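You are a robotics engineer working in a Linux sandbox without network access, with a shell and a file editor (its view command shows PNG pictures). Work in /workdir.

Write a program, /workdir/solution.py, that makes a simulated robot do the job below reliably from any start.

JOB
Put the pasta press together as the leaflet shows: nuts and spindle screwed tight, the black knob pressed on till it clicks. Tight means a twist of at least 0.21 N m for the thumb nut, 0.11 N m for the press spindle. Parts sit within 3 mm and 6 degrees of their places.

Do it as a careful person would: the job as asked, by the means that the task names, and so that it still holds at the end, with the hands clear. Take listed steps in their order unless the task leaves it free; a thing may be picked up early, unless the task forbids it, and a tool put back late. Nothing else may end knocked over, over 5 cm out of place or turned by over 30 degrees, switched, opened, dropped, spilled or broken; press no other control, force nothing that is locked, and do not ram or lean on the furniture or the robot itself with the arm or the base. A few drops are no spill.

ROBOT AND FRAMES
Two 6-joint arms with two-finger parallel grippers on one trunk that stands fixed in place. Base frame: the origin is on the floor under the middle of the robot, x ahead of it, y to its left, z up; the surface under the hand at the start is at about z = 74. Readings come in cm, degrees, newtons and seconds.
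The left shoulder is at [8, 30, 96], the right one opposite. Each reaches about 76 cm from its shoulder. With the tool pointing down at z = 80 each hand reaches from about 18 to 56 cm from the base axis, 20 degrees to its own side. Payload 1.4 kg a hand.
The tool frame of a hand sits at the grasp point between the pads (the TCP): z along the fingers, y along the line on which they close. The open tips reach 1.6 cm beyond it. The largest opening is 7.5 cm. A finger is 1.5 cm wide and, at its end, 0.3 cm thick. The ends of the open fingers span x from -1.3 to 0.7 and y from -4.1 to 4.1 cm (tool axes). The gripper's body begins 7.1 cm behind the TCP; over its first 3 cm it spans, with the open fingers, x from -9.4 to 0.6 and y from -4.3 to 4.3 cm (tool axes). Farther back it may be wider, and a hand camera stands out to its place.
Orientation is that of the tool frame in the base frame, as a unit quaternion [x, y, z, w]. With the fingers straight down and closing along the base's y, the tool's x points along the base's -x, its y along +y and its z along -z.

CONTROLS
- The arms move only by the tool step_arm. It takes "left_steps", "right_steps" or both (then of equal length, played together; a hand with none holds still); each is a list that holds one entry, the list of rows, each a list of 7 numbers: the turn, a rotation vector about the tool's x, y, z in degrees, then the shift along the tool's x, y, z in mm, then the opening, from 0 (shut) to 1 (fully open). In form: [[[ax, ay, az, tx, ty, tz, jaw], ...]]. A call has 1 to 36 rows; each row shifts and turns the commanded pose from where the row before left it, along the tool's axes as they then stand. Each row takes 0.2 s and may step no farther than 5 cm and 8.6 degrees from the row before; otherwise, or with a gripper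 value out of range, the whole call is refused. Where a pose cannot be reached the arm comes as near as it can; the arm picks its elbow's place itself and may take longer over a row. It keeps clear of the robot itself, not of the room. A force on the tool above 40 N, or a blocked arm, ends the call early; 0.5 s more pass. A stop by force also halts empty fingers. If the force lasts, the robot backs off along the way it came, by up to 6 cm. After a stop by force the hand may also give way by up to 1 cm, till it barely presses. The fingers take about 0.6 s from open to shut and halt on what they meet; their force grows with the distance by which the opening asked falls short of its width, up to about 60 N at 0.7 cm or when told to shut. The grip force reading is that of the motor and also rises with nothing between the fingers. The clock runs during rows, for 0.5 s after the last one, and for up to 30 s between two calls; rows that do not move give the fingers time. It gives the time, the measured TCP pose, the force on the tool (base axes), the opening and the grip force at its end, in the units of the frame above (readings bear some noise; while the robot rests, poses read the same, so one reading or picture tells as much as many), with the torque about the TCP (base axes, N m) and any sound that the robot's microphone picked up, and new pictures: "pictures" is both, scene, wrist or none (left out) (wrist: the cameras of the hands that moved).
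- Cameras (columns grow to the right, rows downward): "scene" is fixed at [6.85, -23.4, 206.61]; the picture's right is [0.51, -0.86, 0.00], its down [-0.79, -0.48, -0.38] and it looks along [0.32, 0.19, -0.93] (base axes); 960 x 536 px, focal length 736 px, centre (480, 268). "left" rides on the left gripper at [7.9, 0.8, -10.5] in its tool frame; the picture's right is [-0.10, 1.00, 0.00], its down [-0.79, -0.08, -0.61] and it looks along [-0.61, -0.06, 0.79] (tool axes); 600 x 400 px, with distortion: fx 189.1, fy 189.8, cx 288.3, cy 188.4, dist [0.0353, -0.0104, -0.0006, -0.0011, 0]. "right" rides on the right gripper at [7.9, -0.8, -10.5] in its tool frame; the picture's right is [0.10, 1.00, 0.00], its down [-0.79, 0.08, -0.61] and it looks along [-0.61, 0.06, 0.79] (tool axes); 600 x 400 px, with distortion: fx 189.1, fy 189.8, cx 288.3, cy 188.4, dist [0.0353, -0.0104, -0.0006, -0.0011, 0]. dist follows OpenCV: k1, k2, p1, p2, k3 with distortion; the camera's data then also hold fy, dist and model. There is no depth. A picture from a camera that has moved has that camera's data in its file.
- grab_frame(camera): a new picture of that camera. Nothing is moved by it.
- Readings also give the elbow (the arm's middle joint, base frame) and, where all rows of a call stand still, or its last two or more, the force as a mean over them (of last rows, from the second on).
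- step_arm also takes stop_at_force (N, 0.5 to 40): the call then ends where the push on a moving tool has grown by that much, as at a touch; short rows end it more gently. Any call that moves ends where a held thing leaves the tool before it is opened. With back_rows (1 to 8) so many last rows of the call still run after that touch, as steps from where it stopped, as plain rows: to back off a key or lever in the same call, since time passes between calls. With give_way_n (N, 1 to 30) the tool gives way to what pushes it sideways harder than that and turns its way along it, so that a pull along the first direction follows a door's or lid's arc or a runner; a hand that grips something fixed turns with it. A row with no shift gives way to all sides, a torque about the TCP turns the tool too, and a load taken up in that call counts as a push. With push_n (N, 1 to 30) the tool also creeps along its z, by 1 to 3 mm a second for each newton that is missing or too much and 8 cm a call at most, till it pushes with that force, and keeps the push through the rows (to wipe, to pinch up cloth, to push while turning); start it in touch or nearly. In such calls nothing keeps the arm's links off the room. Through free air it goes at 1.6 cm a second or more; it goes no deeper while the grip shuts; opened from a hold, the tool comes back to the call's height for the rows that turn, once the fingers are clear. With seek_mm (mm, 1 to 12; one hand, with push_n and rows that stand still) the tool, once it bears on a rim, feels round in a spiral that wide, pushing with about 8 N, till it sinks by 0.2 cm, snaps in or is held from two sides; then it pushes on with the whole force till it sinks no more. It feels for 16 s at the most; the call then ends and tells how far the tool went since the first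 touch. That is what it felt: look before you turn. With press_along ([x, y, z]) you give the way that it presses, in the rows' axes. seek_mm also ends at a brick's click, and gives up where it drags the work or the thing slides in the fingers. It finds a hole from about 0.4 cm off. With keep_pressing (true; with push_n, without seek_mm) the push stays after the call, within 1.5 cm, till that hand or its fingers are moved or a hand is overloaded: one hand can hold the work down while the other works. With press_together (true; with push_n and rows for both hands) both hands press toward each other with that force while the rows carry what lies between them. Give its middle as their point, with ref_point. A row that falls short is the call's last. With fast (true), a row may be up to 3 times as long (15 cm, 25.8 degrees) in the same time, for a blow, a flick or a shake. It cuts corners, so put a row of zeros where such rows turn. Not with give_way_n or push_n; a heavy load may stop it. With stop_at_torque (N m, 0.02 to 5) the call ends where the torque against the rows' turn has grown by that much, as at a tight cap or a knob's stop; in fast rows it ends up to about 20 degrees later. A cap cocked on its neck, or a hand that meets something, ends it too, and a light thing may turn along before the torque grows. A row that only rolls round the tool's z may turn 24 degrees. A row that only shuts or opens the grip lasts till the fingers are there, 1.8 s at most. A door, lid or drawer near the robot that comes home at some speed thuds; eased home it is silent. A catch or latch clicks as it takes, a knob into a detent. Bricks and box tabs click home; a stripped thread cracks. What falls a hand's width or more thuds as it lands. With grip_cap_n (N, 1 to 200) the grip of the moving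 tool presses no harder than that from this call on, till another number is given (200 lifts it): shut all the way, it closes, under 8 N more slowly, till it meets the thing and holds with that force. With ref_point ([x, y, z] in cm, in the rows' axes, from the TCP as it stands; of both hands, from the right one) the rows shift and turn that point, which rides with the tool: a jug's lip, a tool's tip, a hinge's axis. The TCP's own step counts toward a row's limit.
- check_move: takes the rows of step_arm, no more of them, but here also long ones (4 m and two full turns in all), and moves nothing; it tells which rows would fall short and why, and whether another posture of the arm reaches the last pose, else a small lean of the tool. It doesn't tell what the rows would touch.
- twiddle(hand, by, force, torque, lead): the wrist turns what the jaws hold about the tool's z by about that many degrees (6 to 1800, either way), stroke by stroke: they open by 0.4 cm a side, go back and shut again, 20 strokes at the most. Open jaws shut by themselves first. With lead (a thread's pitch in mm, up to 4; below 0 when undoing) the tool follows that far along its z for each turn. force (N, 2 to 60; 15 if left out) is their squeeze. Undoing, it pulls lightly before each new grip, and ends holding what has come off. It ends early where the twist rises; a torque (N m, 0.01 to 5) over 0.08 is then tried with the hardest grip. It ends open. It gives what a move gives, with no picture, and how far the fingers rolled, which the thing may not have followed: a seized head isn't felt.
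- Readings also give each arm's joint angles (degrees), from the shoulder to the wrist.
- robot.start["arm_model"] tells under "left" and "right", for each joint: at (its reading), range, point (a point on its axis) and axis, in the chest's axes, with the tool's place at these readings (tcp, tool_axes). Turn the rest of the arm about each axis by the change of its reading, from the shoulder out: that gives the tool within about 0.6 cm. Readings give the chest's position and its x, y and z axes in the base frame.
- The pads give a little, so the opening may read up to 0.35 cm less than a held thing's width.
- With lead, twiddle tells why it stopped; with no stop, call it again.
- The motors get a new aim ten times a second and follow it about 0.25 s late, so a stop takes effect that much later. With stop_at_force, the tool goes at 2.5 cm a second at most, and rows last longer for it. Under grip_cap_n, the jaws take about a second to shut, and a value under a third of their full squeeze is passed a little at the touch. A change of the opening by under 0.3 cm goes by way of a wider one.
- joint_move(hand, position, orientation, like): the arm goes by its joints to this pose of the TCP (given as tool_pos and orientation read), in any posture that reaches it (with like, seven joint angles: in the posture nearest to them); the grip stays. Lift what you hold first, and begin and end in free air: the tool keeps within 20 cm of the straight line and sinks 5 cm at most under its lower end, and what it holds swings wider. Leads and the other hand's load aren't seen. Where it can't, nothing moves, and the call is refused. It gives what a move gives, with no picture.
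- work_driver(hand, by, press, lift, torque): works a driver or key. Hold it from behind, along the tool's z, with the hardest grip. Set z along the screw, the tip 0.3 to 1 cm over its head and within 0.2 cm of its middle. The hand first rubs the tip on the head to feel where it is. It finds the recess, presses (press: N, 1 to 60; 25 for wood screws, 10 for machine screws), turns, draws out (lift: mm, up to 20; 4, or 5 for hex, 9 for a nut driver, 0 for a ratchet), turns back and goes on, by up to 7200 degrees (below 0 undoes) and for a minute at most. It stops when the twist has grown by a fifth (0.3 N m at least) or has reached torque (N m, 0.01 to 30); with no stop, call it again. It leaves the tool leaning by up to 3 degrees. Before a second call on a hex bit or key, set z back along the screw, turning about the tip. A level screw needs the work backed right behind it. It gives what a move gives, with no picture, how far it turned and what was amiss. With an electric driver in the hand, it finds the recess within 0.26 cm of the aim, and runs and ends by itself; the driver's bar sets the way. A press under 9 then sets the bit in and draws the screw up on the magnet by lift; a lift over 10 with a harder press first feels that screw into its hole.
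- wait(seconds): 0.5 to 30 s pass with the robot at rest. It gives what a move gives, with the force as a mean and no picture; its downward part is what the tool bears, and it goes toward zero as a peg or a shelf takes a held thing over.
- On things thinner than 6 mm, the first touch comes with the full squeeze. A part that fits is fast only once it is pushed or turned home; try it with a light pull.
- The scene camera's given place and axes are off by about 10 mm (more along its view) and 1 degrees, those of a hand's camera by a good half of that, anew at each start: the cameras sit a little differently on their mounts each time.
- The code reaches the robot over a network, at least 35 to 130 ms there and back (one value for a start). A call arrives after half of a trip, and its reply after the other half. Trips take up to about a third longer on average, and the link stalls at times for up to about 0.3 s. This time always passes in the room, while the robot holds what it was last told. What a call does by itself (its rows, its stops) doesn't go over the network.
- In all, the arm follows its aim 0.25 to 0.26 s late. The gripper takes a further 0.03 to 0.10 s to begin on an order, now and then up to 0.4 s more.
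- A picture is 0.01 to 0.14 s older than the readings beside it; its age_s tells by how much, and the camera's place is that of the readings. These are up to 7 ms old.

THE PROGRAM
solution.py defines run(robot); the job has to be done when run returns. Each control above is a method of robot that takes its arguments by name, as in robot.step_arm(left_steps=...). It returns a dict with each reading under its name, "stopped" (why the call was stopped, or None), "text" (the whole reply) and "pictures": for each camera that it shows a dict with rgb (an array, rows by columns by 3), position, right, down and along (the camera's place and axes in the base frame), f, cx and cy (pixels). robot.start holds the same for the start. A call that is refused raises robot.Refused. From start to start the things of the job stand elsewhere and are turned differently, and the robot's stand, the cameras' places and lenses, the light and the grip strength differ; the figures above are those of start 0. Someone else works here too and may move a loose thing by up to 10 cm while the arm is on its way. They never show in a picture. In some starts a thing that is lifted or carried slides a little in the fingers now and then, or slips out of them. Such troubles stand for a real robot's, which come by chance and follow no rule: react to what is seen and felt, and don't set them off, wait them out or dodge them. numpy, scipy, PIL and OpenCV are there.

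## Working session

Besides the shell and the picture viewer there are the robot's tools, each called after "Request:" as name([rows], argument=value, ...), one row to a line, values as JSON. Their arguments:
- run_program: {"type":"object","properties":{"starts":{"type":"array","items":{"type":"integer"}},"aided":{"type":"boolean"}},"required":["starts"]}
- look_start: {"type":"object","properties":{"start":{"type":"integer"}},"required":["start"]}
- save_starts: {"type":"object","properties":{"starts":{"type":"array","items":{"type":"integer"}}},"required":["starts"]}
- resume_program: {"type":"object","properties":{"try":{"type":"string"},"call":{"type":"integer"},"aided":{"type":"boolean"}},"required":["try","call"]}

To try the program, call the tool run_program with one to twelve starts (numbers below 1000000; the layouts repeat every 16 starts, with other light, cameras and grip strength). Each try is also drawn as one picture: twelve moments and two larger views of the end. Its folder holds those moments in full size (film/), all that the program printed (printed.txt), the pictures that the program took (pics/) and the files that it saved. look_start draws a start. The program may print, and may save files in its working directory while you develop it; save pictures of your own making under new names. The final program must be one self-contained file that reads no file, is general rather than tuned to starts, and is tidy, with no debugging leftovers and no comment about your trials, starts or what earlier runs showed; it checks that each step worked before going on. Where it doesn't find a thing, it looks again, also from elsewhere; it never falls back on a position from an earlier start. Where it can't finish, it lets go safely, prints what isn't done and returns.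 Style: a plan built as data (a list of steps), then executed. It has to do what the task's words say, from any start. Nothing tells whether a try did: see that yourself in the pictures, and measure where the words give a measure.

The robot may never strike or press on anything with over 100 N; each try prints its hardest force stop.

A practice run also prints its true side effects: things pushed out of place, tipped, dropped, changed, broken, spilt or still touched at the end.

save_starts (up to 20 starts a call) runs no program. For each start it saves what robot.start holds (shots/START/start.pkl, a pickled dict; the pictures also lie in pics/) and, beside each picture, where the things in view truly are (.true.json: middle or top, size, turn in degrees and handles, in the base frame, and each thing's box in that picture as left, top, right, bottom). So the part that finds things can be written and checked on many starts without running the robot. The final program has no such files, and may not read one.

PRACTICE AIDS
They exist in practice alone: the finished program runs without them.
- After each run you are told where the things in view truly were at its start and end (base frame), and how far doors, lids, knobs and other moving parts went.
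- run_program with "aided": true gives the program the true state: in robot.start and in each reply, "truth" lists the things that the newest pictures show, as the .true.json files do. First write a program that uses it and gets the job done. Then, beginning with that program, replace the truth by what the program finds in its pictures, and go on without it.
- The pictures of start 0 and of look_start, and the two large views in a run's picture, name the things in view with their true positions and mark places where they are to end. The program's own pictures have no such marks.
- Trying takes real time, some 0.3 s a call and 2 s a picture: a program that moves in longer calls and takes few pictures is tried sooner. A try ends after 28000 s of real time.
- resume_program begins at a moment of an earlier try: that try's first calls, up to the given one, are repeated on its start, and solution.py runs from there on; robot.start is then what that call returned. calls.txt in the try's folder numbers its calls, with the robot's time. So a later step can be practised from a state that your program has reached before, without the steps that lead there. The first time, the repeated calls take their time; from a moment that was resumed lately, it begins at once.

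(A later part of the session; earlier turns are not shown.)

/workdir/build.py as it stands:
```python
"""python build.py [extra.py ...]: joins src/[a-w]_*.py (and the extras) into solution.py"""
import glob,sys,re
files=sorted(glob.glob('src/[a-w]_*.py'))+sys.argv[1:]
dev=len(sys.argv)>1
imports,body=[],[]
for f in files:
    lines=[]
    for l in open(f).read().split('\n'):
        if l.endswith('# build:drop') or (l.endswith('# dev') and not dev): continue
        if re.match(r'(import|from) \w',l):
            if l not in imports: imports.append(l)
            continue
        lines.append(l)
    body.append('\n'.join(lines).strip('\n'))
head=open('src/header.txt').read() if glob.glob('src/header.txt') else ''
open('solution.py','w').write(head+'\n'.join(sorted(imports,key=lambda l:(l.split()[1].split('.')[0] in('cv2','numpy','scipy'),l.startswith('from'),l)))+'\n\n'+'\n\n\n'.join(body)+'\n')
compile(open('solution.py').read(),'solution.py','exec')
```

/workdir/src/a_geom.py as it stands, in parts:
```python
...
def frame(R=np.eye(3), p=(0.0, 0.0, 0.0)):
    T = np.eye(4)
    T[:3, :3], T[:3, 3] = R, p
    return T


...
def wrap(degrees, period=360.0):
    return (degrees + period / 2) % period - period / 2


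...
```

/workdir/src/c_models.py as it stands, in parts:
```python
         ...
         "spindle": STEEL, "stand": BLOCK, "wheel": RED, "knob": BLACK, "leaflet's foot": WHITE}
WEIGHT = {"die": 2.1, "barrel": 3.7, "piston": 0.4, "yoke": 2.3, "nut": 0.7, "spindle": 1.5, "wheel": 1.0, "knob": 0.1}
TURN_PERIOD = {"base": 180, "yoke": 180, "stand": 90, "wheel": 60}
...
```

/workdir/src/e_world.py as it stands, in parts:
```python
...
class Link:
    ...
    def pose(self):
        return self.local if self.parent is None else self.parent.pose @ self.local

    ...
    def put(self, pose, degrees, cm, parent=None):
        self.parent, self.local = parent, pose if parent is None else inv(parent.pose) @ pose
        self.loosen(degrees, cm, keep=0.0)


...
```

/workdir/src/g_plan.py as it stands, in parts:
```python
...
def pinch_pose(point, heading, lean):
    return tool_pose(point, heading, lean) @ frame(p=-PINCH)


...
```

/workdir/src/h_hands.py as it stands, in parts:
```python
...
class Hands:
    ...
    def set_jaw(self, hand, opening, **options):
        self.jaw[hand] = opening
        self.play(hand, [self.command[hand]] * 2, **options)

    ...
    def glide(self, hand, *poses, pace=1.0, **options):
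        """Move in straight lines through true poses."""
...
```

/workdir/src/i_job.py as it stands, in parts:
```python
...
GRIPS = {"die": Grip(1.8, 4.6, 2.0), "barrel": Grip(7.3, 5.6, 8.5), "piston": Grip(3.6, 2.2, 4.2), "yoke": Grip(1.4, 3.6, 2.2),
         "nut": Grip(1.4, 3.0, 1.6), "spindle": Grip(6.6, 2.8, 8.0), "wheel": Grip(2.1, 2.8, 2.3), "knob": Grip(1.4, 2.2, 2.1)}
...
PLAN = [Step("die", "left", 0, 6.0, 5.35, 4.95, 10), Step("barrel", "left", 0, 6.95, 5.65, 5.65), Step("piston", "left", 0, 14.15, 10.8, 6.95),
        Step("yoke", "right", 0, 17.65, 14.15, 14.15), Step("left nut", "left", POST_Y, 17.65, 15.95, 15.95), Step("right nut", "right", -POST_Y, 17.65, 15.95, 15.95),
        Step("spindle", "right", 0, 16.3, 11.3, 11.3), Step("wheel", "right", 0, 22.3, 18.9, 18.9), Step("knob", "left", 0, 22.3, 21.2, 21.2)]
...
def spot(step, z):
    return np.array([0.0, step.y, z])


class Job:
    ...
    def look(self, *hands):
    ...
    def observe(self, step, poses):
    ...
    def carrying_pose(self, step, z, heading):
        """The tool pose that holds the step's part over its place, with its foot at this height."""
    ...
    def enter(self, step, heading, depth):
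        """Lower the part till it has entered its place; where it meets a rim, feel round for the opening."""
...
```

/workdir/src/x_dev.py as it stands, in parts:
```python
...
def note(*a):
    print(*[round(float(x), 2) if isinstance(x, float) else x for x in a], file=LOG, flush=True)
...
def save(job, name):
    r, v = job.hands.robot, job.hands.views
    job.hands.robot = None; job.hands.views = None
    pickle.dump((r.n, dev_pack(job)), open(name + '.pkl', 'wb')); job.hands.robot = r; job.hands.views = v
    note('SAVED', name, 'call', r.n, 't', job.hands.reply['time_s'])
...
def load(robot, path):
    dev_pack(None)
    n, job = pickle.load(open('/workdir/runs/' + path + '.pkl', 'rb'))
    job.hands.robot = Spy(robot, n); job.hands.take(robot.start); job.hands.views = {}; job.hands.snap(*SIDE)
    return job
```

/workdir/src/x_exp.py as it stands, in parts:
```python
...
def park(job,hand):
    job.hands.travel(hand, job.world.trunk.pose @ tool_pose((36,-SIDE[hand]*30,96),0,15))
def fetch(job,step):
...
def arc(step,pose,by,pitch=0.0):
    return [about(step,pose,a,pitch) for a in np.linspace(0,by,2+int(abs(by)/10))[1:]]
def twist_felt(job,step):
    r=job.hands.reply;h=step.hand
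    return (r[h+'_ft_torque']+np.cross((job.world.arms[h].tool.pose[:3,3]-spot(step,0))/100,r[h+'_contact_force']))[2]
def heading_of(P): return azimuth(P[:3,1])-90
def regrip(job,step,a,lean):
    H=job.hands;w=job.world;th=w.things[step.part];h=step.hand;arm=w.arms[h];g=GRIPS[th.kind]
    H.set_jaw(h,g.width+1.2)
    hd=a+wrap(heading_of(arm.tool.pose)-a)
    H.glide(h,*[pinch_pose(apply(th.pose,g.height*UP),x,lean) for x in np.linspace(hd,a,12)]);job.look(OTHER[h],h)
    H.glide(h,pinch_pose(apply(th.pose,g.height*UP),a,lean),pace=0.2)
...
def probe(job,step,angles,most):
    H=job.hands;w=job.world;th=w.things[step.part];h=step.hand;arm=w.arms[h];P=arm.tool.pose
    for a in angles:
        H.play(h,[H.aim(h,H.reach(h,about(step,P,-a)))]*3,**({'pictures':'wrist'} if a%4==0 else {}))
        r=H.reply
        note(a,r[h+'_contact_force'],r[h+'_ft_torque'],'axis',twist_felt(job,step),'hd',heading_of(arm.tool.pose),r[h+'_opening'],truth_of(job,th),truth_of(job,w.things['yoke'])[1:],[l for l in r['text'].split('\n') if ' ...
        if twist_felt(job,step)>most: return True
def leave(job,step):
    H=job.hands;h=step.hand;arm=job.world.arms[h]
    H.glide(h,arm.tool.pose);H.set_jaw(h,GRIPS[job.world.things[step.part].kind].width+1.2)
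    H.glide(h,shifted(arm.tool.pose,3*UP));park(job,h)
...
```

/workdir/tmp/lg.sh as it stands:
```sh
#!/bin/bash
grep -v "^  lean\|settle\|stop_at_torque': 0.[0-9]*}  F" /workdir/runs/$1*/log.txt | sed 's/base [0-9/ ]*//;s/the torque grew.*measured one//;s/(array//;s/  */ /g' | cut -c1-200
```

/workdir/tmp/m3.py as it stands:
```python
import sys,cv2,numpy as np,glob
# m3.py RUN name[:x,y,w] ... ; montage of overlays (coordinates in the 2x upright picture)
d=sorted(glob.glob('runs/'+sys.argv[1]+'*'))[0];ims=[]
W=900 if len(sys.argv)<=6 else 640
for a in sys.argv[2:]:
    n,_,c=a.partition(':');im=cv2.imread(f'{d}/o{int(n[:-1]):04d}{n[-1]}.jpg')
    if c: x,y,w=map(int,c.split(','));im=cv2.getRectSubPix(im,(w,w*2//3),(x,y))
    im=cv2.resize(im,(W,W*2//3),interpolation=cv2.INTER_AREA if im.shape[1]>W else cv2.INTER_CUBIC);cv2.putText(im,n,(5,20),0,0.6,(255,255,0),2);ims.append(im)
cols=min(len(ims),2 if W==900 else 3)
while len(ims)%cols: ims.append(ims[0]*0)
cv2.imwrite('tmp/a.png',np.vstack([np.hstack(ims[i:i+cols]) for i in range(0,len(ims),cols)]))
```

```bash
cd /workdir; tmp/lg.sh 023
```

```text
observer [-14.5 19.91 26.65] [-6.73 17.62 15.4 ] [ 0. 0. -1.]
 #375 look nut [ 0.02 -5.21 16.7 ] [0. 0.] 36/40 47/64 true [ 0. -5.2 16.7] 0 -119.0
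stroke 1 None 0.07
 #381 look nut [ 0.02 -5.21 16.65] [0. 0.] 35/40 48/65 true [ 0. -5.2 16.7] 0 121.0
stroke 2 None 0.09
 #387 look nut [ 0.01 -5.2 16.6 ] [0. 0.] 39/42 44/62 true [ 0. -5.2 16.6] 0 -3.0
stroke 3 None 0.07
 #393 look nut [-0.01 -5.21 16.59] [0. 0.] 37/43 44/65 true [ 0. -5.2 16.6] 0 -124.0
stroke 4 None 0.03
 #399 look nut [ 0.01 -5.21 16.55] [0. 0.] 35/41 43/60 true [ 0. -5.2 16.6] 0 116.0
stroke 5 None 0.07
 #405 look nut [ 0. -5.21 16.5 ] [0. 0.] 37/43 41/67 true [ 0. -5.2 16.5] 0 -4.0
stroke 6 None 0.06
 #411 look nut [ 0.01 -5.2 16.46] [0. 0.] 39/43 46/67 true [ 0. -5.2 16.5] 0 -126.0
stroke 7 None 0.08
 #417 look nut [ 0.01 -5.21 16.43] [0. 0.] 38/42 38/63 true [ 0. -5.2 16.4] 0 113.0
stroke 8 None 0.04
 #423 look nut [ 0.01 -5.22 16.39] [0. 0.] 36/40 37/64 true [ 0. -5.2 16.4] 0 -5.0
stroke 9 None 0.03
 #429 look nut [ 0. -5.21 16.36] [0. 0.] 39/42 35/66 true [ 0. -5.2 16.4] 0 -126.0
stroke 10 None 0.08
 #435 look nut [ 0. -5.21 16.31] [0. 0.] 39/41 36/73 true [ 0. -5.2 16.3] 0 113.0
stroke 11 None 0.1
 #441 look nut [ 0.01 -5.21 16.28] [0. 0.] 35/38 34/66 true [ 0. -5.2 16.3] 0 -3.0
stroke 12 None 0.06
 #447 look nut [ 0.01 -5.21 16.23] [0. 0.] 35/40 33/64 true [ 0. -5.2 16.2] 0 -124.0
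stroke 13 None 0.08
 #453 look nut [ 0.01 -5.21 16.2 ] [0. 0.] 36/39 37/69 true [ 0. -5.2 16.2] 0 117.0
stroke 14 None 0.06
 #459 look nut [ 0.01 -5.21 16.16] [0. 0.] 33/39 37/70 true [ 0. -5.2 16.1] 0 -4.0
stroke 15 None 0.09
 #465 look nut [ 0. -5.22 16.11] [0. 0.] 29/39 41/74 true [ 0. -5.2 16.1] 0 -125.0
stroke 16 None 0.06
 #471 look nut [ 0.01 -5.21 16.06] [0. 0.] 34/38 44/73 true [ 0. -5.2 16.1] 0 115.0
stroke 17 None 0.05
 #478 look nut [ 0.01 -5.2 16.02] [0. 0.] 30/34 42/66 true [ 0. -5.2 16. ] 0 -4.0
 #482 {'stop_at_torque': 0.25} stopped in row 15 (right hand): F [-0.2, 0.3, -0.2] M [0.1, 0.01, -0.03] op 2.85
stroke 18 stopped in row 15 (right hand): -0.03
1 [-0.8, -1.3, -0.5] [0.15, 0.05, 0.13] axis 0.14 hd -2.59 2.85 ([ 0. , -5.2, 16.8]), 0, -103.0) (0, -90.0) []
2 [-0.6, -1.6, 0.6] [-0.02, 0.01, 0.15] axis 0.17 hd -2.69 2.85 ([ 0. , -5.2, 16.8]), 0, -103.0) (0, -90.0) []
3 [-0.9, -2.1, 0.4] [-0.1, 0.02, 0.24] axis 0.26 hd -3.53 2.85 ([ 0. , -5.2, 16.8]), 0, -104.0) (0, -90.0) []
4 [-0.8, -1.9, 0.4] [-0.11, 0.04, 0.2] axis 0.22 hd -4.37 2.85 ([ 0. , -5.2, 16.8]), 0, -105.0) (0, -90.0) []
5 [-0.4, -2.1, 0.6] [-0.05, -0.02, 0.25] axis 0.27 hd -5.61 2.85 ([ 0. , -5.2, 16.8]), 0, -106.0) (0, -90.0) []
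6 [-0.2, -1.1, 0.4] [-0.03, 0.0, 0.19] axis 0.2 hd -6.44 2.85 ([ 0. , -5.2, 16.8]), 0, -107.0) (0, -90.0) []
7 [-0.9, -1.0, -0.8] [-0.12, -0.01, 0.18] axis 0.19 hd -7.44 2.85 ([ 0. , -5.2, 16.8]), 0, -108.0) (0, -90.0) []
8 [-1.0, -1.1, 0.3] [-0.08, 0.02, 0.19] axis 0.2 hd -8.3 2.85 ([ 0. , -5.2, 16.8]), 0, -108.0) (0, -90.0) []
 #491 {'stop_at_torque': 0.25} stopped in row 6 (right hand): F [-0.4, 0.1, 0.1] M [0.13, -0.09, 0.05] op 2.86
stroke 18 stopped in row 6 (right hand): 0.05
1 [-0.6, -1.3, -0.2] [0.26, -0.15, 0.2] axis 0.21 hd -16.29 2.86 ([ 0. , -5.2, 16.8]), 0, -116.0) (0, -90.0) []
2 [-0.2, -2.1, 0.0] [0.07, -0.01, 0.25] axis 0.27 hd -16.51 2.86 ([ 0. , -5.2, 16.8]), 0, -116.0) (0, -90.0) []
3 [0.1, -2.0, 0.5] [0.01, -0.01, 0.31] axis 0.33 hd -17.49 2.86 ([ 0. , -5.2, 16.8]), 0, -117.0) (0, -90.0) []
4 [0.2, -1.1, -0.2] [-0.14, 0.15, 0.31] axis 0.32 hd -17.84 2.86 ([ 0. , -5.2, 16.8]), 0, -118.0) (0, -90.0) []
5 [0.2, -1.3, -1.4] [-0.12, 0.14, 0.3] axis 0.31 hd -18.61 2.86 ([ 0. , -5.2, 16.8]), 0, -118.0) (0, -90.0) []
6 [-0.4, -2.2, 0.1] [-0.11, 0.13, 0.35] axis 0.37 hd -19.62 2.86 ([ 0. , -5.2, 16.8]), 0, -119.0) (0, -90.0) []
 #498 look nut [ 0.02 -5.21 16.02] [0. 0.] 10/17 27/55 true [ 0. -5.2 16. ] 0 -119.0
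SAVED right_stop call 498 t 1148.8
observer [ -6.47 -18.95 26.65] [ 1.73 -14.39 18.79] [ 0.24 0.11 -0.97]
 #508 look nut [-0. 5.22 16.01] [0. 0.] 55/57 true [ 0. 5.2 16. ] 0 -44.0
 #510 look nut [ 0.03 5.24 16.01] [0. 0.] 44/61 true [ 0. 5.2 16. ] 0 -44.0
 #512 look nut [ 0.06 5.25 16.01] [0. 0.] 36/60 true [ 0. 5.2 16. ] 0 -44.0
 #515 {'stop_at_torque': 0.25} stopped in row 3 (left hand): F [-1.4, 1.8, -1.0] M [0.1, -0.02, -0.04] op 2.68
stroke 0 stopped in row 3 (left hand): -0.06
1 [0.9, -3.2, 1.0] [0.06, 0.07, -0.02] axis 0.01 hd 21.49 2.68 ([ 0. , 5.2, 16.8]), 0, -46.0) (0, -90.0) []
2 [1.1, -1.3, 1.3] [-0.08, 0.0, 0.05] axis 0.06 hd 21.11 2.68 ([ 0. , 5.2, 16.8]), 0, -46.0) (0, -90.0) []
3 [-0.9, -1.7, 0.9] [-0.05, -0.23, 0.08] axis 0.09 hd 20.18 2.68 ([ 0. , 5.2, 16.8]), 0, -47.0) (0, -90.0) []
4 [0.7, -1.6, 1.5] [0.05, 0.0, 0.09] axis 0.1 hd 18.84 2.68 ([ 0. , 5.2, 16.8]), 0, -48.0) (0, -90.0) []
5 [0.3, -2.1, 2.5] [0.0, -0.11, 0.11] axis 0.13 hd 18.32 2.68 ([ 0. , 5.2, 16.8]), 0, -49.0) (0, -90.0) []
6 [1.1, -2.7, 1.0] [0.07, 0.0, 0.06] axis 0.08 hd 16.97 2.68 ([ 0. , 5.2, 16.8]), 0, -50.0) (0, -90.0) []
7 [1.0, -2.1, 2.0] [-0.02, -0.2, 0.11] axis 0.13 hd 16.21 2.68 ([ 0. , 5.2, 16.8]), 0, -51.0) (0, -90.0) []
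8 [0.9, -1.7, 1.4] [-0.06, -0.16, 0.13] axis 0.14 hd 15.37 2.68 ([ 0. , 5.2, 16.8]), 0, -52.0) (0, -90.0) []
 #524 {'stop_at_torque': 0.25} stopped in row 3 (left hand): F [-0.5, 1.3, -0.3] M [0.35, 0.16, -0.03] op 2.68
stroke 0 stopped in row 3 (left hand): -0.04
1 [1.3, -1.8, 0.4] [0.1, 0.1, 0.09] axis 0.1 hd 13.28 2.68 ([ 0. , 5.2, 16.8]), 0, -54.0) (0, -90.0) []
2 [1.9, -2.5, 1.5] [0.05, 0.07, 0.1] axis 0.12 hd 12.81 2.68 ([ 0. , 5.2, 16.8]), 0, -54.0) (0, -90.0) []
3 [1.9, -1.9, 2.0] [0.05, 0.04, 0.14] axis 0.15 hd 11.98 2.68 ([ 0. , 5.2, 16.8]), 0, -55.0) (0, -90.0) []
4 [0.4, -1.2, 0.6] [-0.01, 0.03, 0.11] axis 0.12 hd 11.12 2.68 ([ 0. , 5.2, 16.8]), 0, -56.0) (0, -90.0) []
5 [-0.2, -1.5, 1.4] [-0.01, -0.07, 0.13] axis 0.14 hd 10.03 2.68 ([ 0. , 5.2, 16.8]), 0, -57.0) (0, -90.0) []
6 [0.3, -1.3, 1.7] [0.06, -0.05, 0.14] axis 0.15 hd 8.94 2.68 ([ 0. , 5.2, 16.8]), 0, -58.0) (0, -90.0) []
7 [-0.6, -0.8, 0.5] [-0.08, -0.2, 0.15] axis 0.16 hd 8.8 2.68 ([ 0. , 5.2, 16.8]), 0, -58.0) (0, -90.0) []
8 [-0.5, -0.8, 0.4] [-0.09, -0.22, 0.12] axis 0.13 hd 7.1 2.68 ([ 0. , 5.2, 16.8]), 0, -59.0) (0, -90.0) []
 #533 {'stop_at_torque': 0.25} stopped in row 4 (left hand): F [0.5, 0.0, -1.8] M [0.31, 0.05, 0.01] op 2.68
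stroke 0 stopped in row 4 (left hand): 0.01
1 [1.2, -1.2, 1.0] [0.1, 0.15, 0.07] axis 0.08 hd 2.55 2.68 ([ 0. , 5.2, 16.8]), 0, -64.0) (0, -90.0) []
2 [-0.2, -1.1, 1.5] [-0.11, 0.03, 0.11] axis 0.12 hd 2.45 2.68 ([ 0. , 5.2, 16.8]), 0, -64.0) (0, -90.0) []
3 [0.7, -2.2, 1.8] [-0.06, 0.11, 0.11] axis 0.13 hd 1.47 2.68 ([ 0. , 5.2, 16.8]), 0, -65.0) (0, -90.0) []
4 [-0.1, -1.0, 1.6] [-0.15, -0.16, 0.16] axis 0.17 hd 0.85 2.68 ([ 0. , 5.2, 16.8]), 0, -66.0) (0, -90.0) []
5 [0.9, -1.8, 0.6] [-0.06, -0.02, 0.14] axis 0.15 hd -0.48 2.68 ([ 0. , 5.2, 16.8]), 0, -67.0) (0, -90.0) []
6 [0.1, -1.0, 1.1] [-0.07, -0.03, 0.13] axis 0.14 hd -1.31 2.68 ([ 0. , 5.2, 16.8]), 0, -68.0) (0, -90.0) []
7 [0.1, -1.6, 1.6] [-0.12, 0.0, 0.16] axis 0.17 hd -2.07 2.68 ([ 0. , 5.2, 16.8]), 0, -68.0) (0, -90.0) []
8 [-0.1, -1.4, 1.2] [-0.02, 0.04, 0.17] axis 0.18 hd -3.36 2.68 ([ 0. , 5.2, 16.8]), 0, -70.0) (0, -90.0) []
 #542 {'stop_at_torque': 0.25} stopped in row 3 (left hand): F [0.2, 0.5, -1.7] M [0.27, 0.06, -0.01] op 2.68
stroke 0 stopped in row 3 (left hand): -0.01
1 [0.5, -1.1, -0.5] [0.05, 0.07, 0.09] axis 0.1 hd -4.52 2.68 ([ 0. , 5.2, 16.8]), 0, -71.0) (0, -90.0) []
2 [0.4, -1.6, 1.3] [-0.04, -0.05, 0.11] axis 0.12 hd -4.92 2.68 ([ 0. , 5.2, 16.8]), 0, -71.0) (0, -90.0) []
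3 [1.2, -1.7, 1.4] [-0.03, -0.09, 0.14] axis 0.15 hd -5.54 2.68 ([ 0. , 5.2, 16.8]), 0, -72.0) (0, -90.0) []
4 [0.6, -1.3, 2.1] [-0.14, -0.05, 0.18] axis 0.19 hd -6.37 2.68 ([ 0. , 5.2, 16.8]), 0, -73.0) (0, -90.0) []
5 [0.3, -1.5, 1.2] [-0.09, -0.08, 0.19] axis 0.2 hd -7.35 2.68 ([ 0. , 5.2, 16.8]), 0, -74.0) (0, -90.0) []
6 [0.5, -1.0, 1.6] [-0.12, -0.08, 0.17] axis 0.18 hd -8.17 2.68 ([ 0. , 5.2, 16.8]), 0, -74.0) (0, -90.0) []
7 [0.5, -1.0, 1.9] [-0.1, -0.08, 0.21] axis 0.22 hd -9.25 2.68 ([ 0. , 5.2, 16.8]), 0, -76.0) (0, -90.0) []
8 [-0.3, -0.9, 2.1] [-0.12, -0.06, 0.21] axis 0.22 hd -10.09 2.68 ([ 0. , 5.2, 16.8]), 0, -76.0) (0, -90.0) []
stroke 0 None 0.6
 #555 look nut [ 0.01 5.21 16.02] [0. 0.] 15/21 36/63 true [ 0. 5.2 16. ] 0 -132.0
 #558 {'stop_at_torque': 0.25} stopped in row 3 (left hand): F [-1.0, 2.4, 0.7] M [0.16, 0.0, -0.05] op 2.68
stroke 1 stopped in row 3 (left hand): -0.07
1 [1.7, -1.5, 2.0] [0.19, 0.15, 0.17] axis 0.18 hd 24.73 2.68 ([ 0. , 5.2, 16.8]), 0, -132.0) (0, -90.0) []
2 [1.8, -2.6, 3.1] [0.15, 0.08, 0.33] axis 0.35 hd 24.43 2.68 ([ 0. , 5.2, 16.8]), 0, -132.0) (0, -90.0) []
3 [0.4, -1.3, 0.6] [0.04, 0.07, 0.43] axis 0.44 hd 23.84 2.69 ([ 0. , 5.2, 16.8]), 0, -132.0) (0, -90.0) []
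SAVED left_stop call 561 t 1240.2
SAVED nuts_done call 566 t 1247.7
 #570 look nut [-0.02 -5.23 16.02] [0. 0.] 56/58 true [ 0. -5.2 16. ] 0 -119.0
 #572 look nut [-0.03 -5.23 16.02] [0. 0.] 50/55 true [ 0. -5.2 16. ] 0 -119.0
 #574 look nut [-0.03 -5.22 16.02] [0. 0.] 55/60 true [ 0. -5.2 16. ] 0 -119.0
1 [1.0, -0.9, 0.5] [0.03, 0.12, 0.23] axis 0.24 hd 59.63 2.89 ([ 0. , -5.2, 16.8]), 0, -119.0) (0, -90.0) []
2 [2.0, -0.9, 1.2] [0.03, 0.1, 0.36] axis 0.37 hd 59.28 2.89 ([ 0. , -5.2, 16.8]), 0, -119.0) (0, -90.0) []
3 [1.9, -1.1, -0.2] [0.04, 0.07, 0.46] axis 0.47 hd 58.78 2.89 ([ 0. , -5.2, 16.8]), 0, -119.0) (0, -90.0) []
4 [2.2, -0.5, 1.5] [0.02, 0.07, 0.43] axis 0.44 hd 57.8 2.89 ([ 0. , -5.2, 16.8]), 0, -119.0) (0, -90.0) []
5 [1.1, -1.0, 1.2] [-0.01, 0.0, 0.42] axis 0.43 hd 56.86 2.89 ([ 0. , -5.2, 16.8]), 0, -120.0) (0, -90.0) []
6 [1.6, 0.0, -0.2] [-0.09, 0.01, 0.49] axis 0.5 hd 56.36 2.88 ([ 0. , -5.2, 16.8]), 0, -120.0) (0, -90.0) []
7 [0.5, -0.8, 0.8] [-0.05, -0.01, 0.38] axis 0.39 hd 55.06 2.88 ([ 0. , -5.2, 16.8]), 0, -120.0) (0, -90.0) []
8 [0.7, -1.2, 0.5] [-0.01, -0.1, 0.41] axis 0.42 hd 53.86 2.87 ([ 0. , -5.2, 16.8]), 0, -120.0) (0, -90.0) []
9 [0.8, -0.5, 0.8] [-0.03, 0.0, 0.33] axis 0.34 hd 52.92 2.86 ([ 0. , -5.2, 16.8]), 0, -120.0) (0, -90.0) []
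10 [1.2, 0.5, 1.4] [-0.03, 0.08, 0.36] axis 0.36 hd 51.73 2.86 ([ 0. , -5.2, 16.8]), 0, -120.0) (0, -90.0) []
11 [1.9, -1.0, 1.2] [0.0, 0.1, 0.38] axis 0.39 hd 50.3 2.84 ([ 0. , -5.2, 16.8]), 0, -120.0) (0, -90.0) []
12 [0.5, -0.1, 1.8] [-0.03, 0.04, 0.31] axis 0.31 hd 49.38 2.83 ([ 0. , -5.2, 16.8]), 0, -120.0) (0, -90.0) []
13 [0.1, -0.7, 2.4] [0.0, -0.05, 0.29] axis 0.29 hd 48.26 2.82 ([ 0. , -5.2, 16.8]), 0, -120.0) (0, -90.0) []
14 [-0.4, 0.1, 0.7] [-0.04, -0.05, 0.02] axis 0.02 hd 46.19 2.79 ([ 0. , -5.2, 16.8]), 0, -120.0) (0, -90.0) []
15 [-0.3, -1.2, 0.8] [0.02, -0.02, 0.11] axis 0.12 hd 45.34 2.77 ([ 0. , -5.2, 16.8]), 0, -120.0) (0, -90.0) []
16 [0.8, 0.3, 0.5] [-0.02, 0.03, 0.04] axis 0.04 hd 44.42 2.76 ([ 0. , -5.2, 16.8]), 0, -120.0) (0, -90.0) []
17 [0.9, 1.0, 2.1] [0.01, 0.05, -0.06] axis -0.06 hd 42.6 2.73 ([ 0. , -5.2, 16.8]), 0, -120.0) (0, -90.0) []
18 [-0.7, -0.5, 0.9] [0.08, -0.02, -0.06] axis -0.06 hd 41.34 2.71 ([ 0. , -5.2, 16.8]), 0, -120.0) (0, -90.0) []
19 [1.3, 1.0, 0.3] [0.09, 0.1, 0.04] axis 0.04 hd 40.81 2.7 ([ 0. , -5.2, 16.8]), 0, -120.0) (0, -90.0) []
20 [0.7, -0.4, 0.8] [0.09, 0.11, 0.13] axis 0.14 hd 40.26 2.7 ([ 0. , -5.2, 16.8]), 0, -120.0) (0, -90.0) []
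21 [1.1, 0.0, 0.5] [0.04, 0.05, 0.13] axis 0.13 hd 39.43 2.69 ([ 0. , -5.2, 16.8]), 0, -120.0) (0, -90.0) []
22 [0.6, 0.1, 2.2] [-0.06, 0.13, 0.28] axis 0.28 hd 38.87 2.68 ([ 0. , -5.2, 16.8]), 0, -120.0) (0, -90.0) []
23 [1.4, -0.2, 1.7] [0.1, 0.1, 0.33] axis 0.34 hd 38.22 2.68 ([ 0. , -5.2, 16.8]), 0, -120.0) (0, -90.0) []
24 [1.4, -1.2, 1.9] [0.11, 0.1, 0.46] axis 0.47 hd 37.69 2.68 ([ 0. , -5.2, 16.8]), 0, -120.0) (0, -90.0) []
25 [0.2, -2.0, 1.3] [0.09, -0.02, 0.54] axis 0.55 hd 37.27 2.68 ([ 0. , -5.2, 16.8]), 0, -120.0) (0, -90.0) []
26 [-0.6, -1.8, 1.3] [0.16, 0.0, 0.59] axis 0.6 hd 36.69 2.69 ([ 0. , -5.2, 16.8]), 0, -120.0) (0, -90.0) []
27 [1.4, -0.9, 0.4] [0.04, -0.02, 0.7] axis 0.71 hd 36.27 2.69 ([ 0. , -5.2, 16.8]), 0, -120.0) (0, -90.0) []
28 [0.4, -2.8, 2.3] [0.16, -0.02, 0.86] axis 0.88 hd 35.71 2.69 ([ 0. , -5.2, 16.8]), 0, -120.0) (0, -90.0) []
29 [1.4, -0.9, 0.4] [0.12, 0.08, 0.83] axis 0.84 hd 34.87 2.7 ([ 0. , -5.2, 16.8]), 0, -121.0) (0, -90.0) []
30 [1.6, -1.2, 0.7] [0.03, 0.04, 0.89] axis 0.9 hd 34.31 2.71 ([ 0. , -5.2, 16.8]), 0, -121.0) (0, -90.0) []
31 [2.0, -2.2, 1.2] [0.05, 0.04, 0.87] axis 0.89 hd 33.23 2.72 ([ 0. , -5.2, 16.8]), 0, -121.0) (0, -90.0) []
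32 [1.5, -0.9, -1.0] [-0.01, 0.08, 0.82] axis 0.83 hd 31.97 2.74 ([ 0. , -5.2, 16.8]), 0, -122.0) (0, -90.0) []
33 [2.7, -0.2, 0.5] [-0.12, 0.08, 0.81] axis 0.82 hd 31.47 2.73 ([ 0. , -5.2, 16.8]), 0, -122.0) (0, -90.0) []
34 [1.1, -1.3, 1.3] [-0.02, 0.02, 0.98] axis 0.99 hd 30.86 2.74 ([ 0. , -5.2, 16.8]), 0, -122.0) (0, -90.0) []
35 [1.2, -2.3, 1.3] [-0.04, -0.02, 0.99] axis 1.01 hd 30.06 2.75 ([ 0. , -5.2, 16.8]), 0, -122.0) (0, -90.0) []
36 [-0.8, -2.0, 0.6] [0.0, -0.01, 0.99] axis 1.0 hd 29.03 2.76 ([ 0. , -5.2, 16.8]), 0, -123.0) (0, -90.0) []
37 [-0.2, -2.4, 2.1] [0.0, 0.04, 0.95] axis 0.97 hd 27.69 2.77 ([ 0. , -5.2, 16.8]), 0, -123.0) (0, -90.0) []
38 [-0.5, -0.9, 0.8] [-0.1, -0.02, 0.94] axis 0.95 hd 26.97 2.78 ([ 0. , -5.2, 16.8]), 0, -123.0) (0, -90.0) []
39 [0.3, -1.7, -0.5] [-0.16, -0.01, 0.97] axis 0.98 hd 26.2 2.79 ([ 0. , -5.2, 16.8]), 0, -124.0) (0, -90.0) []
40 [0.2, -1.4, 1.5] [-0.11, -0.01, 0.99] axis 1.0 hd 24.8 2.8 ([ 0. , -5.2, 16.8]), 0, -124.0) (0, -90.0) []
SAVED end call 616 t 1308.6
```

```bash
cd /workdir && cat >> src/x_exp.py <<'EOF'
def watch(job,step,a,b,lean,zs):
    job.observe(step,[pinch_pose(spot(step,z+GRIPS[step.part.split()[-1]].height),x,lean) for z in zs for x in [(a+b)/2,*np.linspace(a,b,6)]])
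def screw(job,step,a,b,lean,until,torque,pitch,n=40):
    H=job.hands;w=job.world;th=w.things[step.part];h=step.hand;arm=w.arms[h];g=GRIPS[th.kind]
    for k in range(n):
        h0=heading_of(arm.tool.pose);tw=[]
        while (by:=b-(a+b)/2-wrap(heading_of(arm.tool.pose)-(a+b)/2))<-6:
            near=th.pose[2,3]<step.seat+0.25
            st=H.glide(h,*arc(step,arm.tool.pose,max(by,-10) if near else by,pitch),pace=0.6,push=WEIGHT[th.kind]+2,stop_at_torque=0.7)
            tw.append(twist_felt(job,step))
            if tw[-1]>torque: note('tight',np.array(tw));return True
        note('stroke',k,st,np.array(tw),arm.opening)
        th.put(frame(p=spot(step,th.pose[2,3]+(pitch*wrap(b-h0)/360 if th.parent is None else 0))),0,(0.02,0.02,0.05))
        regrip(job,step,a,lean)
        if th.pose[2,3]<until: return False
        H.set_jaw(h,0)
EOF
cat > src/x_run.py <<'EOF'
def run(robot):
    job=load(robot,'023_start5/nuts_done')
    try:
        S=PLAN[6]
        fetch(job,S);note(job.enter(S,job.hs,0.65));job.look('left','right')
        job.hands.glide('right',job.carrying_pose(S,15.5,job.hs),pace=0.2,quiver=0.4);job.look('left','right');note(job.hands.reply['right_contact_force'])
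        park(job,'left');watch(job,S,95,-25,40,[12,16]);save(job,'spindle_on')
        screw(job,S,95,-25,40,10,0.3,0.2,6)
    except Trouble as e: note('FAILED',e)
    save(job,'end')
EOF
python build.py src/x_dev.py src/x_exp.py src/x_run.py
```

```text
(no output)
```

Request:
resume_program(try="023_start5", call=566, aided=true)

```text
start 5: the program ran to its end; ended at 1438 s after 81 calls; force stops 0; side effects: pp spindle is still touched; picture: runs/024_start5/film.png
truly, at the start (base frame, cm): pasta die middle [45.5, 8.4, 75.0], turned -99.0 degrees; press barrel middle [58.1, 26.1, 78.2], turned -92.0 degrees; press piston middle [48.3, 19.0, 76.1], turned -100.0 degrees; press yoke middle [37.1, -16.2, 75.1], turned -87.0 degrees; hand wheel middle [58.1, -29.9, 75.1], turned -92.0 degrees; thumb nut middle [53.9, 10.8, 74.8], turned -85.0 degrees; thumb nut middle [47.0, -20.7, 74.8], turned -72.0 degrees; press spindle middle [48.5, -38.0, 80.3], turned -90.0 degrees; spindle knob middle [59.6, 17.7, 75.0], turned -94.0 degrees; leaflet middle [76.9, -10.2, 87.3], turned -85.0 degrees
truly, at the end (base frame, cm): press barrel middle [50.1, -5.1, 83.9], turned -87.0 degrees; press piston middle [50.1, -5.0, 83.1], turned -85.0 degrees; press yoke middle [50.0, -5.1, 89.3], turned -90.0 degrees; hand wheel middle [58.1, -29.9, 75.1], turned -92.0 degrees; thumb nut middle [50.0, 0.2, 90.8], turned -132.0 degrees; thumb nut middle [50.0, -10.2, 90.8], turned -119.0 degrees; press spindle middle [50.0, -5.1, 91.8], turned 34.0 degrees; spindle knob middle [59.6, 17.7, 75.0], turned -94.0 degrees; leaflet middle [76.9, -10.2, 87.3], turned -85.0 degrees
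```

```bash
cd /workdir; tmp/lg.sh 024
```

```text
== spindle
grip 30 -11.06 30.21
 #572 look spindle [ -1.51 -33.07 0.8 ] [-0. -0.] 86/98 true [ -1.5 -33. 0.8] 0 -90.0
 #574 look spindle [ -1.51 -33.07 0.8 ] [-0. -0.] 94/107 true [ -1.5 -33. 0.8] 0 -90.0
 #576 look spindle [ -1.5 -33.06 0.8 ] [-0. -0.] 116/126 true [ -1.5 -33. 0.8] 0 -90.0
 #578 look spindle [ -1.49 -33.05 0.8 ] [-0. -0.] 122/129 true [ -1.5 -33. 0.8] 0 -90.0
 #580 look spindle [ -1.5 -33.05 0.8 ] [-0. -0.] 113/124 true [ -1.5 -33. 0.8] 0 -90.0
pick error [ 0.12 -0.39 0.36 -0.67 -0.28 -1.14]
opening 2.72 53.7
WEIGHT spindle [1.45 1.92 2.33]
 #586 look spindle [ -1.93 -32.87 4.9 ] [-0.9 0.3] 126/148 true [ -2. -32.7 4.9] 1 -90.0
observer [-14.5 25.11 25.3 ] [-2.75 20.47 19.57] [ 0.47 -0.16 -0.87]
 #591 look spindle [-0. -0.14 17.35] [1.2 0.4] 49/62 116/140 true [ 0.1 -0.1 17.3] 3 -48.0
 #595 look spindle [-0.08 -0.2 16.69] [0.4 0.1] 45/53 117/140 true [-0.1 -0.2 16.7] 2 -49.0
 #599 look spindle [-0.06 -0.14 16.74] [0.4 0.1] 44/60 112/138 true [ 0. -0.2 16.7] 1 -49.0
 #603 look spindle [-0.02 0.06 16.94] [-0.1 -0.3] 38/59 113/137 true [ 0. 0. 16.9] 1 -49.0
 #605 look spindle [ 0.01 -0.03 16.73] [-0. 0.] 37/59 109/135 true [ 0. -0.1 16.7] 1 -49.0
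SAVED spindle_over call 605 t 1331.2
 enter [ 0.08 0.02 15.71] [3.9, 1.2, -1.0]
True
 #607 look spindle [ 0.03 -0.02 15.64] [0.1 0. ] 35/49 106/124 true [ 0. -0.1 15.7] 1 -49.0
 #609 look spindle [ 0.05 -0.02 15.37] [-0. 0.2] 38/48 101/118 true [ 0. 0. 15.4] 1 -49.0
[2.5, 1.0, -1.4]
observer [-0. 25. 25.3] [ 9.6 15.24 23.03] [ 0.52 -0.48 -0.71]
SAVED spindle_on call 611 t 1344.4
stroke 0 None [-0.01] 2.72
 #615 look spindle [-0.03 -0.01 14.28] [-0. -0.] 28/70 54/123 true [ 0. -0.1 12.6] 0 -104.0
stroke 1 None [0.01] 1.44
 #621 look spindle [-0.03 -0.01 14.21] [ 0. -0.] 22/66 58/127 true [ 0. -0.1 12.5] 0 138.0
stroke 2 None [0.16] 1.32
 #627 look spindle [-0.03 -0. 14.14] [ 0. -0.] 27/68 60/130 true [ 0. -0.1 12.5] 0 33.0
stroke 3 None [0.07] 1.32
 #633 look spindle [-0.04 -0.01 14.07] [ 0. -0.] 19/63 52/126 true [ 0. -0.1 12.4] 0 -86.0
stroke 4 None [0.04] 1.32
 #639 look spindle [ 0. 0. 14.] [-0. 0.] 20/63 40/120 true [ 0. -0.1 12.3] 0 153.0
stroke 5 None [0.03] 2.69
 #645 look spindle [-0.01 -0. 13.93] [-0. 0.] 33/67 41/121 true [ 0. -0.1 12.3] 0 33.0
SAVED end call 647 t 1437.9
```

```bash
cd /workdir && python tmp/m3.py 024 576r:600,420,560 586r:600,420,560 605l 605r:600,470,700 615r:600,470,600 645l
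```

```text
(no output)
```

View /workdir/tmp/a.png

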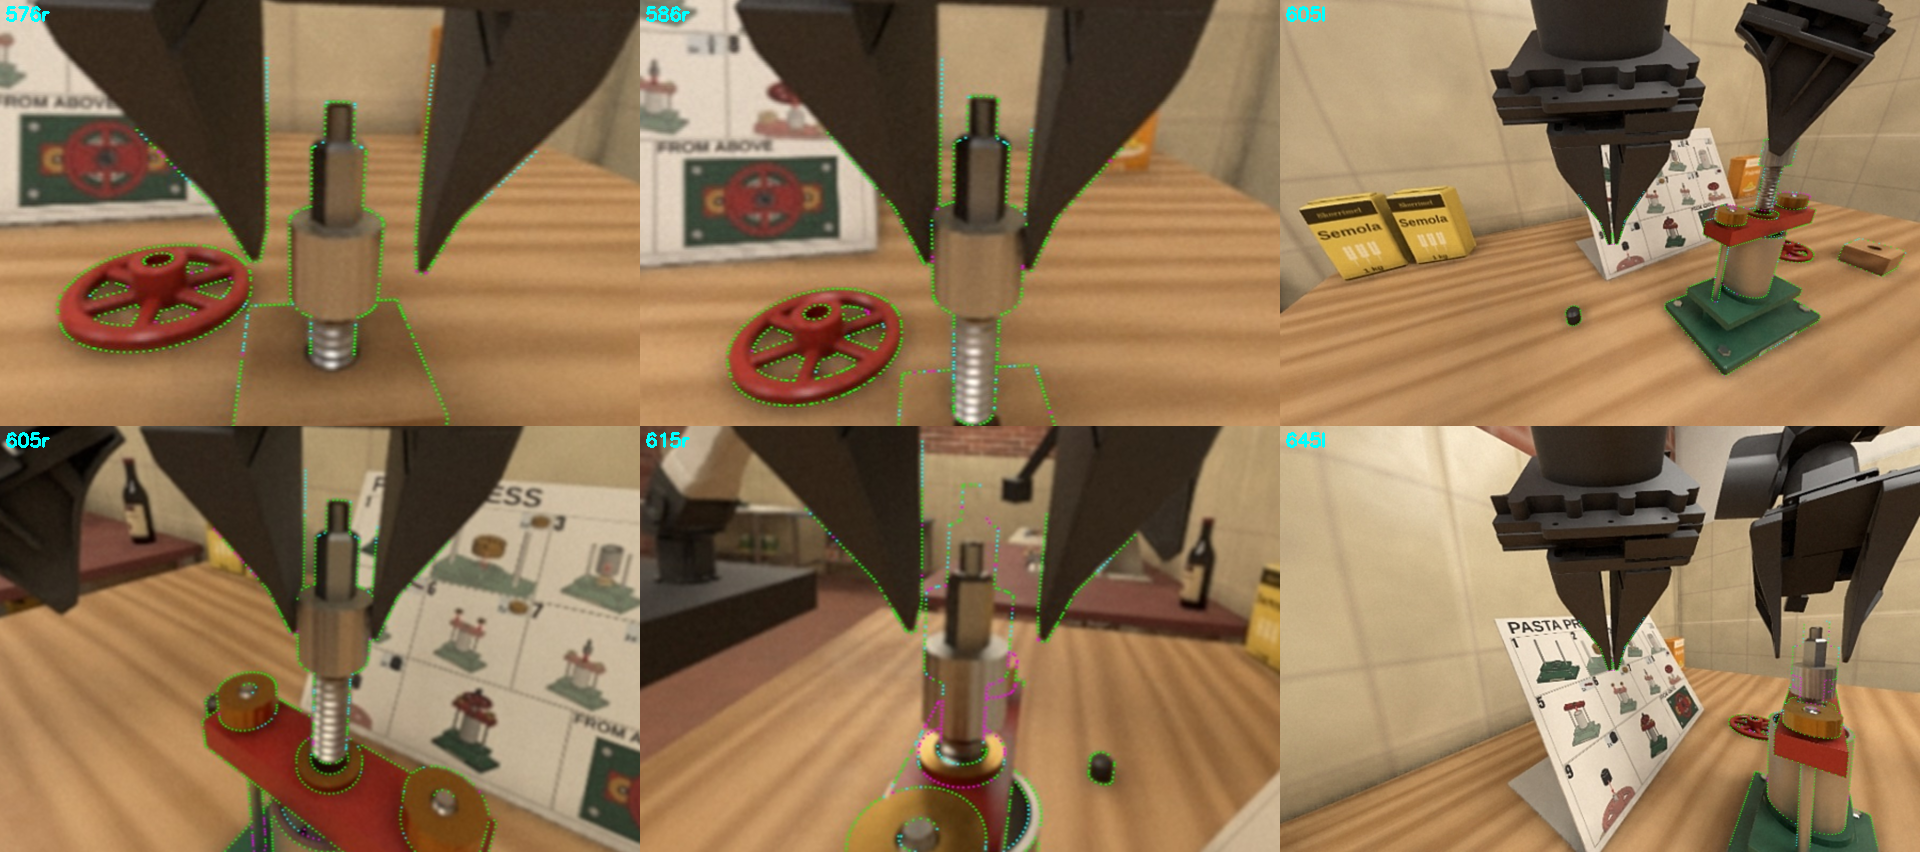

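```bash
cd /workdir && sed -i 's/"nut": 0.7, "spindle": 1.5/"nut": 0.7, "spindle": 2.0/' src/c_models.py && cat > src/x_run.py <<'EOF'
def run(robot):
    job=load(robot,'023_start5/nuts_done')
    try:
        S=PLAN[6]
        fetch(job,S);note(job.enter(S,job.hs,0.65));job.look('left','right')
        job.hands.glide('right',job.carrying_pose(S,12.3,job.hs),pace=0.2,quiver=0.4);job.look('left','right');note(job.hands.reply['right_contact_force'])
        park(job,'left');watch(job,S,95,-25,40,[12]);save(job,'spindle_on')
        screw(job,S,95,-25,40,10,0.3,0.2,26);save(job,'spindle_tight')
        probe(job,S,range(1,9),0.45);leave(job,S);job.look('left','right');save(job,'spindle_done')
        W=PLAN[7];fetch(job,W)
    except Trouble as e: note('FAILED',e)
    save(job,'end')
EOF
python build.py src/x_dev.py src/x_exp.py src/x_run.py
```

```text
(no output)
```

Request:
resume_program(try="023_start5", call=566, aided=true)

```text
start 5: the program ran to its end; ended at 1699 s after 201 calls; force stops 0; side effects: pp wheel is still touched; picture: runs/025_start5/film.png
truly, at the start (base frame, cm): pasta die middle [45.5, 8.4, 75.0], turned -99.0 degrees; press barrel middle [58.1, 26.1, 78.2], turned -92.0 degrees; press piston middle [48.3, 19.0, 76.1], turned -100.0 degrees; press yoke middle [37.1, -16.2, 75.1], turned -87.0 degrees; hand wheel middle [58.1, -29.9, 75.1], turned -92.0 degrees; thumb nut middle [53.9, 10.8, 74.8], turned -85.0 degrees; thumb nut middle [47.0, -20.7, 74.8], turned -72.0 degrees; press spindle middle [48.5, -38.0, 80.3], turned -90.0 degrees; spindle knob middle [59.6, 17.7, 75.0], turned -94.0 degrees; leaflet middle [76.9, -10.2, 87.3], turned -85.0 degrees
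truly, at the end (base frame, cm): press barrel middle [50.1, -5.1, 83.9], turned -87.0 degrees; press piston middle [50.1, -5.0, 83.1], turned -85.0 degrees; press yoke middle [50.0, -5.1, 89.3], turned -90.0 degrees; hand wheel middle [50.0, -5.0, 97.9], turned -67.0 degrees; thumb nut middle [50.0, 0.2, 90.8], turned -132.0 degrees; thumb nut middle [50.0, -10.2, 90.8], turned -119.0 degrees; press spindle middle [50.0, -5.1, 90.9], turned -49.0 degrees; spindle knob middle [59.6, 17.7, 75.0], turned -94.0 degrees; leaflet middle [76.9, -10.2, 87.3], turned -85.0 degrees
```

```bash
cd /workdir; tmp/lg.sh 025 | tail -n +16
```

```text
 #597 look spindle [-0. -0.02 16.76] [0.3 0.2] 31/57 116/140 true [ 0. 0. 16.7] 2 -48.0
SAVED spindle_over call 597 t 1311.6
 enter [-0.02 -0.02 15.57] [-0.7, 0.1, -1.9]
True
 #599 look spindle [-0.02 -0.02 15.58] [0.2 0.2] 34/46 102/119 true [ 0. 0. 15.6] 1 -48.0
 #601 look spindle [ 0.01 -0.04 12.55] [-0.5 -0.4] 21/24 75/84 true [ 0. -0.1 12.6] 0 -49.0
[-1.0, -0.1, -3.0]
observer [-0. 25. 25.3] [ 9.61 15.24 23.03] [ 0.52 -0.48 -0.71]
SAVED spindle_on call 603 t 1327.2
stroke 0 None [0.04] 2.72
 #607 look spindle [-0.04 -0.02 12.53] [-0. -0.] 51/59 88/109 true [ 0. -0.1 12.6] 0 -104.0
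stroke 1 None [0.03] 2.73
 #613 look spindle [-0.03 -0.02 12.48] [-0. 0.] 50/58 89/111 true [ 0. -0.1 12.5] 0 136.0
stroke 2 None [0.12] 2.73
 #619 look spindle [-0.03 -0.01 12.43] [-0. -0.] 46/56 83/105 true [ 0. -0.1 12.4] 0 16.0
stroke 3 None [0.08] 2.72
 #625 look spindle [-0.02 -0.01 12.37] [-0. -0.] 44/57 81/103 true [ 0. -0.1 12.4] 0 -104.0
stroke 4 None [0.01] 2.73
 #631 look spindle [-0.02 -0.01 12.3 ] [-0. 0.] 45/57 81/107 true [ 0. -0.1 12.3] 0 136.0
stroke 5 None [0.07] 2.73
 #637 look spindle [-0.02 -0.01 12.23] [-0. -0.] 44/56 86/104 true [ 0. -0.1 12.2] 0 16.0
stroke 6 None [0.05] 2.72
 #643 look spindle [-0.03 -0.01 12.17] [ 0. -0.] 42/55 80/103 true [ 0. -0.1 12.2] 0 -104.0
stroke 7 None [0.09] 2.73
 #649 look spindle [-0.02 -0.01 12.11] [-0. 0.] 40/54 86/106 true [ 0. -0.1 12.1] 0 135.0
stroke 8 None [0.07] 2.72
 #655 look spindle [-0.02 -0.02 12.04] [ 0. -0.] 42/57 81/101 true [ 0. -0.1 12. ] 0 15.0
stroke 9 None [0.1] 2.72
 #661 look spindle [-0.02 -0. 11.97] [-0. -0.] 39/51 87/107 true [ 0. -0.1 12. ] 0 -105.0
stroke 10 None [0.05] 2.73
 #667 look spindle [-0.02 -0.01 11.9 ] [-0. -0.] 40/51 83/101 true [ 0. -0.1 11.9] 0 133.0
stroke 11 None [0.05] 2.72
 #673 look spindle [-0.02 -0.01 11.82] [-0. -0.] 43/53 80/102 true [ 0. -0.1 11.8] 0 14.0
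stroke 12 None [0.04] 2.72
 #679 look spindle [-0.02 -0.02 11.75] [-0. 0.] 46/54 80/101 true [ 0. -0.1 11.8] 0 -106.0
stroke 13 None [0.01] 2.71
 #685 look spindle [-0.02 -0.02 11.68] [-0. 0.] 43/51 81/101 true [ 0. -0.1 11.7] 0 132.0
stroke 14 None [0.07] 2.71
 #691 look spindle [-0.02 -0.02 11.63] [0. 0.] 41/52 86/107 true [ 0. -0.1 11.6] 0 13.0
stroke 15 None [0.06] 2.73
 #697 look spindle [-0.02 -0.02 11.56] [ 0. -0.] 43/52 85/112 true [ 0. -0.1 11.6] 0 -108.0
stroke 16 None [0.05] 2.73
 #703 look spindle [-0.02 -0.03 11.49] [-0. 0.] 42/50 85/109 true [ 0. -0.1 11.5] 0 131.0
stroke 17 None [0.06 0.08 0.07 0.06 0.02 0.07 0.04 0.01 0.07 0.05 0.06 0.1 ] 2.72
 #720 look spindle [-0.02 -0.03 11.44] [-0. -0.] 40/49 83/101 true [ 0. -0.1 11.4] 0 16.0
tight [0.01 0.06 0.08 0.08 0.2 0.19 0.88]
SAVED spindle_tight call 729 t 1619.0
1 [2.1, 0.8, 0.9] [0.05, 0.32, 0.36] axis 0.36 hd 28.49 2.72 ([ 0. , -0.1, 16.9]), 0, -49.0) (0, -90.0) []
2 [3.3, 0.4, 0.3] [0.09, 0.29, 0.45] axis 0.46 hd 28.49 2.72 ([ 0. , -0.1, 16.9]), 0, -49.0) (0, -90.0) []
 #737 look spindle [-0. -0.06 11.42] [-0. -0.] 47/55 34/48 true [ 0. -0.1 11.4] 0 -49.0
SAVED spindle_done call 737 t 1630.7
== wheel
grip 35 0.02 25.2
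 #742 look wheel [ 8.15 -24.93 0. ] [0. 0.] -2 361/371 true [ 8.1 -24.9 0. ] 0 -92.0
 #744 look wheel [ 8.15 -24.91 0. ] [0. 0.] -3 351/370 true [ 8.1 -24.9 0. ] 0 -92.0
 #746 look wheel [ 8.17 -24.91 0. ] [0. 0.] -2 296/336 true [ 8.1 -24.9 0. ] 0 -92.0
 #748 look wheel [ 8.18 -24.91 0. ] [0. 0.] -2 295/324 true [ 8.1 -24.9 0. ] 0 -92.0
 #750 look wheel [ 8.2 -24.91 -0. ] [0. 0.] -2 294/327 true [ 8.1 -24.9 0. ] 0 -92.0
pick error [-0.22 -0.23 0.04 -1.03 0.51 0.27]
opening 2.86 53.3
WEIGHT wheel [1.6 1.15 1.14]
 #756 look wheel [ 8.13 -24.79 2.86] [0.4 0. ] -2 282/322 true [ 8.1 -24.7 2.9] 0 -92.0
observer [-7.51 28.01 31.3 ] [-10.51 15.73 25.55] [-0.1 -0.49 -0.87]
 #760 look wheel [ 0.03 -0.02 23.92] [-0.3 -0.1] 23 69/78 275/319 true [ 0.1 -0.1 23.9] 0 -67.0
 #763 look wheel [ 0.05 -0.05 22.63] [ 0.1 -0. ] 23 70/75 261/307 true [ 0.1 -0.1 22.6] 0 -67.0
 #767 look wheel [-0.01 -0.01 22.73] [-0. 0.1] 23 69/73 266/308 true [ 0. 0. 22.7] 0 -67.0
SAVED wheel_over call 767 t 1699.1
SAVED end call 767 t 1699.1
```

```bash
cd /workdir && grep -i "sound\|crack\|click" runs/025_start5/log.txt | head; python tmp/m3.py 025 742r:600,520,300 750r:600,480,360 767l 767r:600,470,700 720r:600,470,500 767l:400,450,400
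```

```text
(no output)
```

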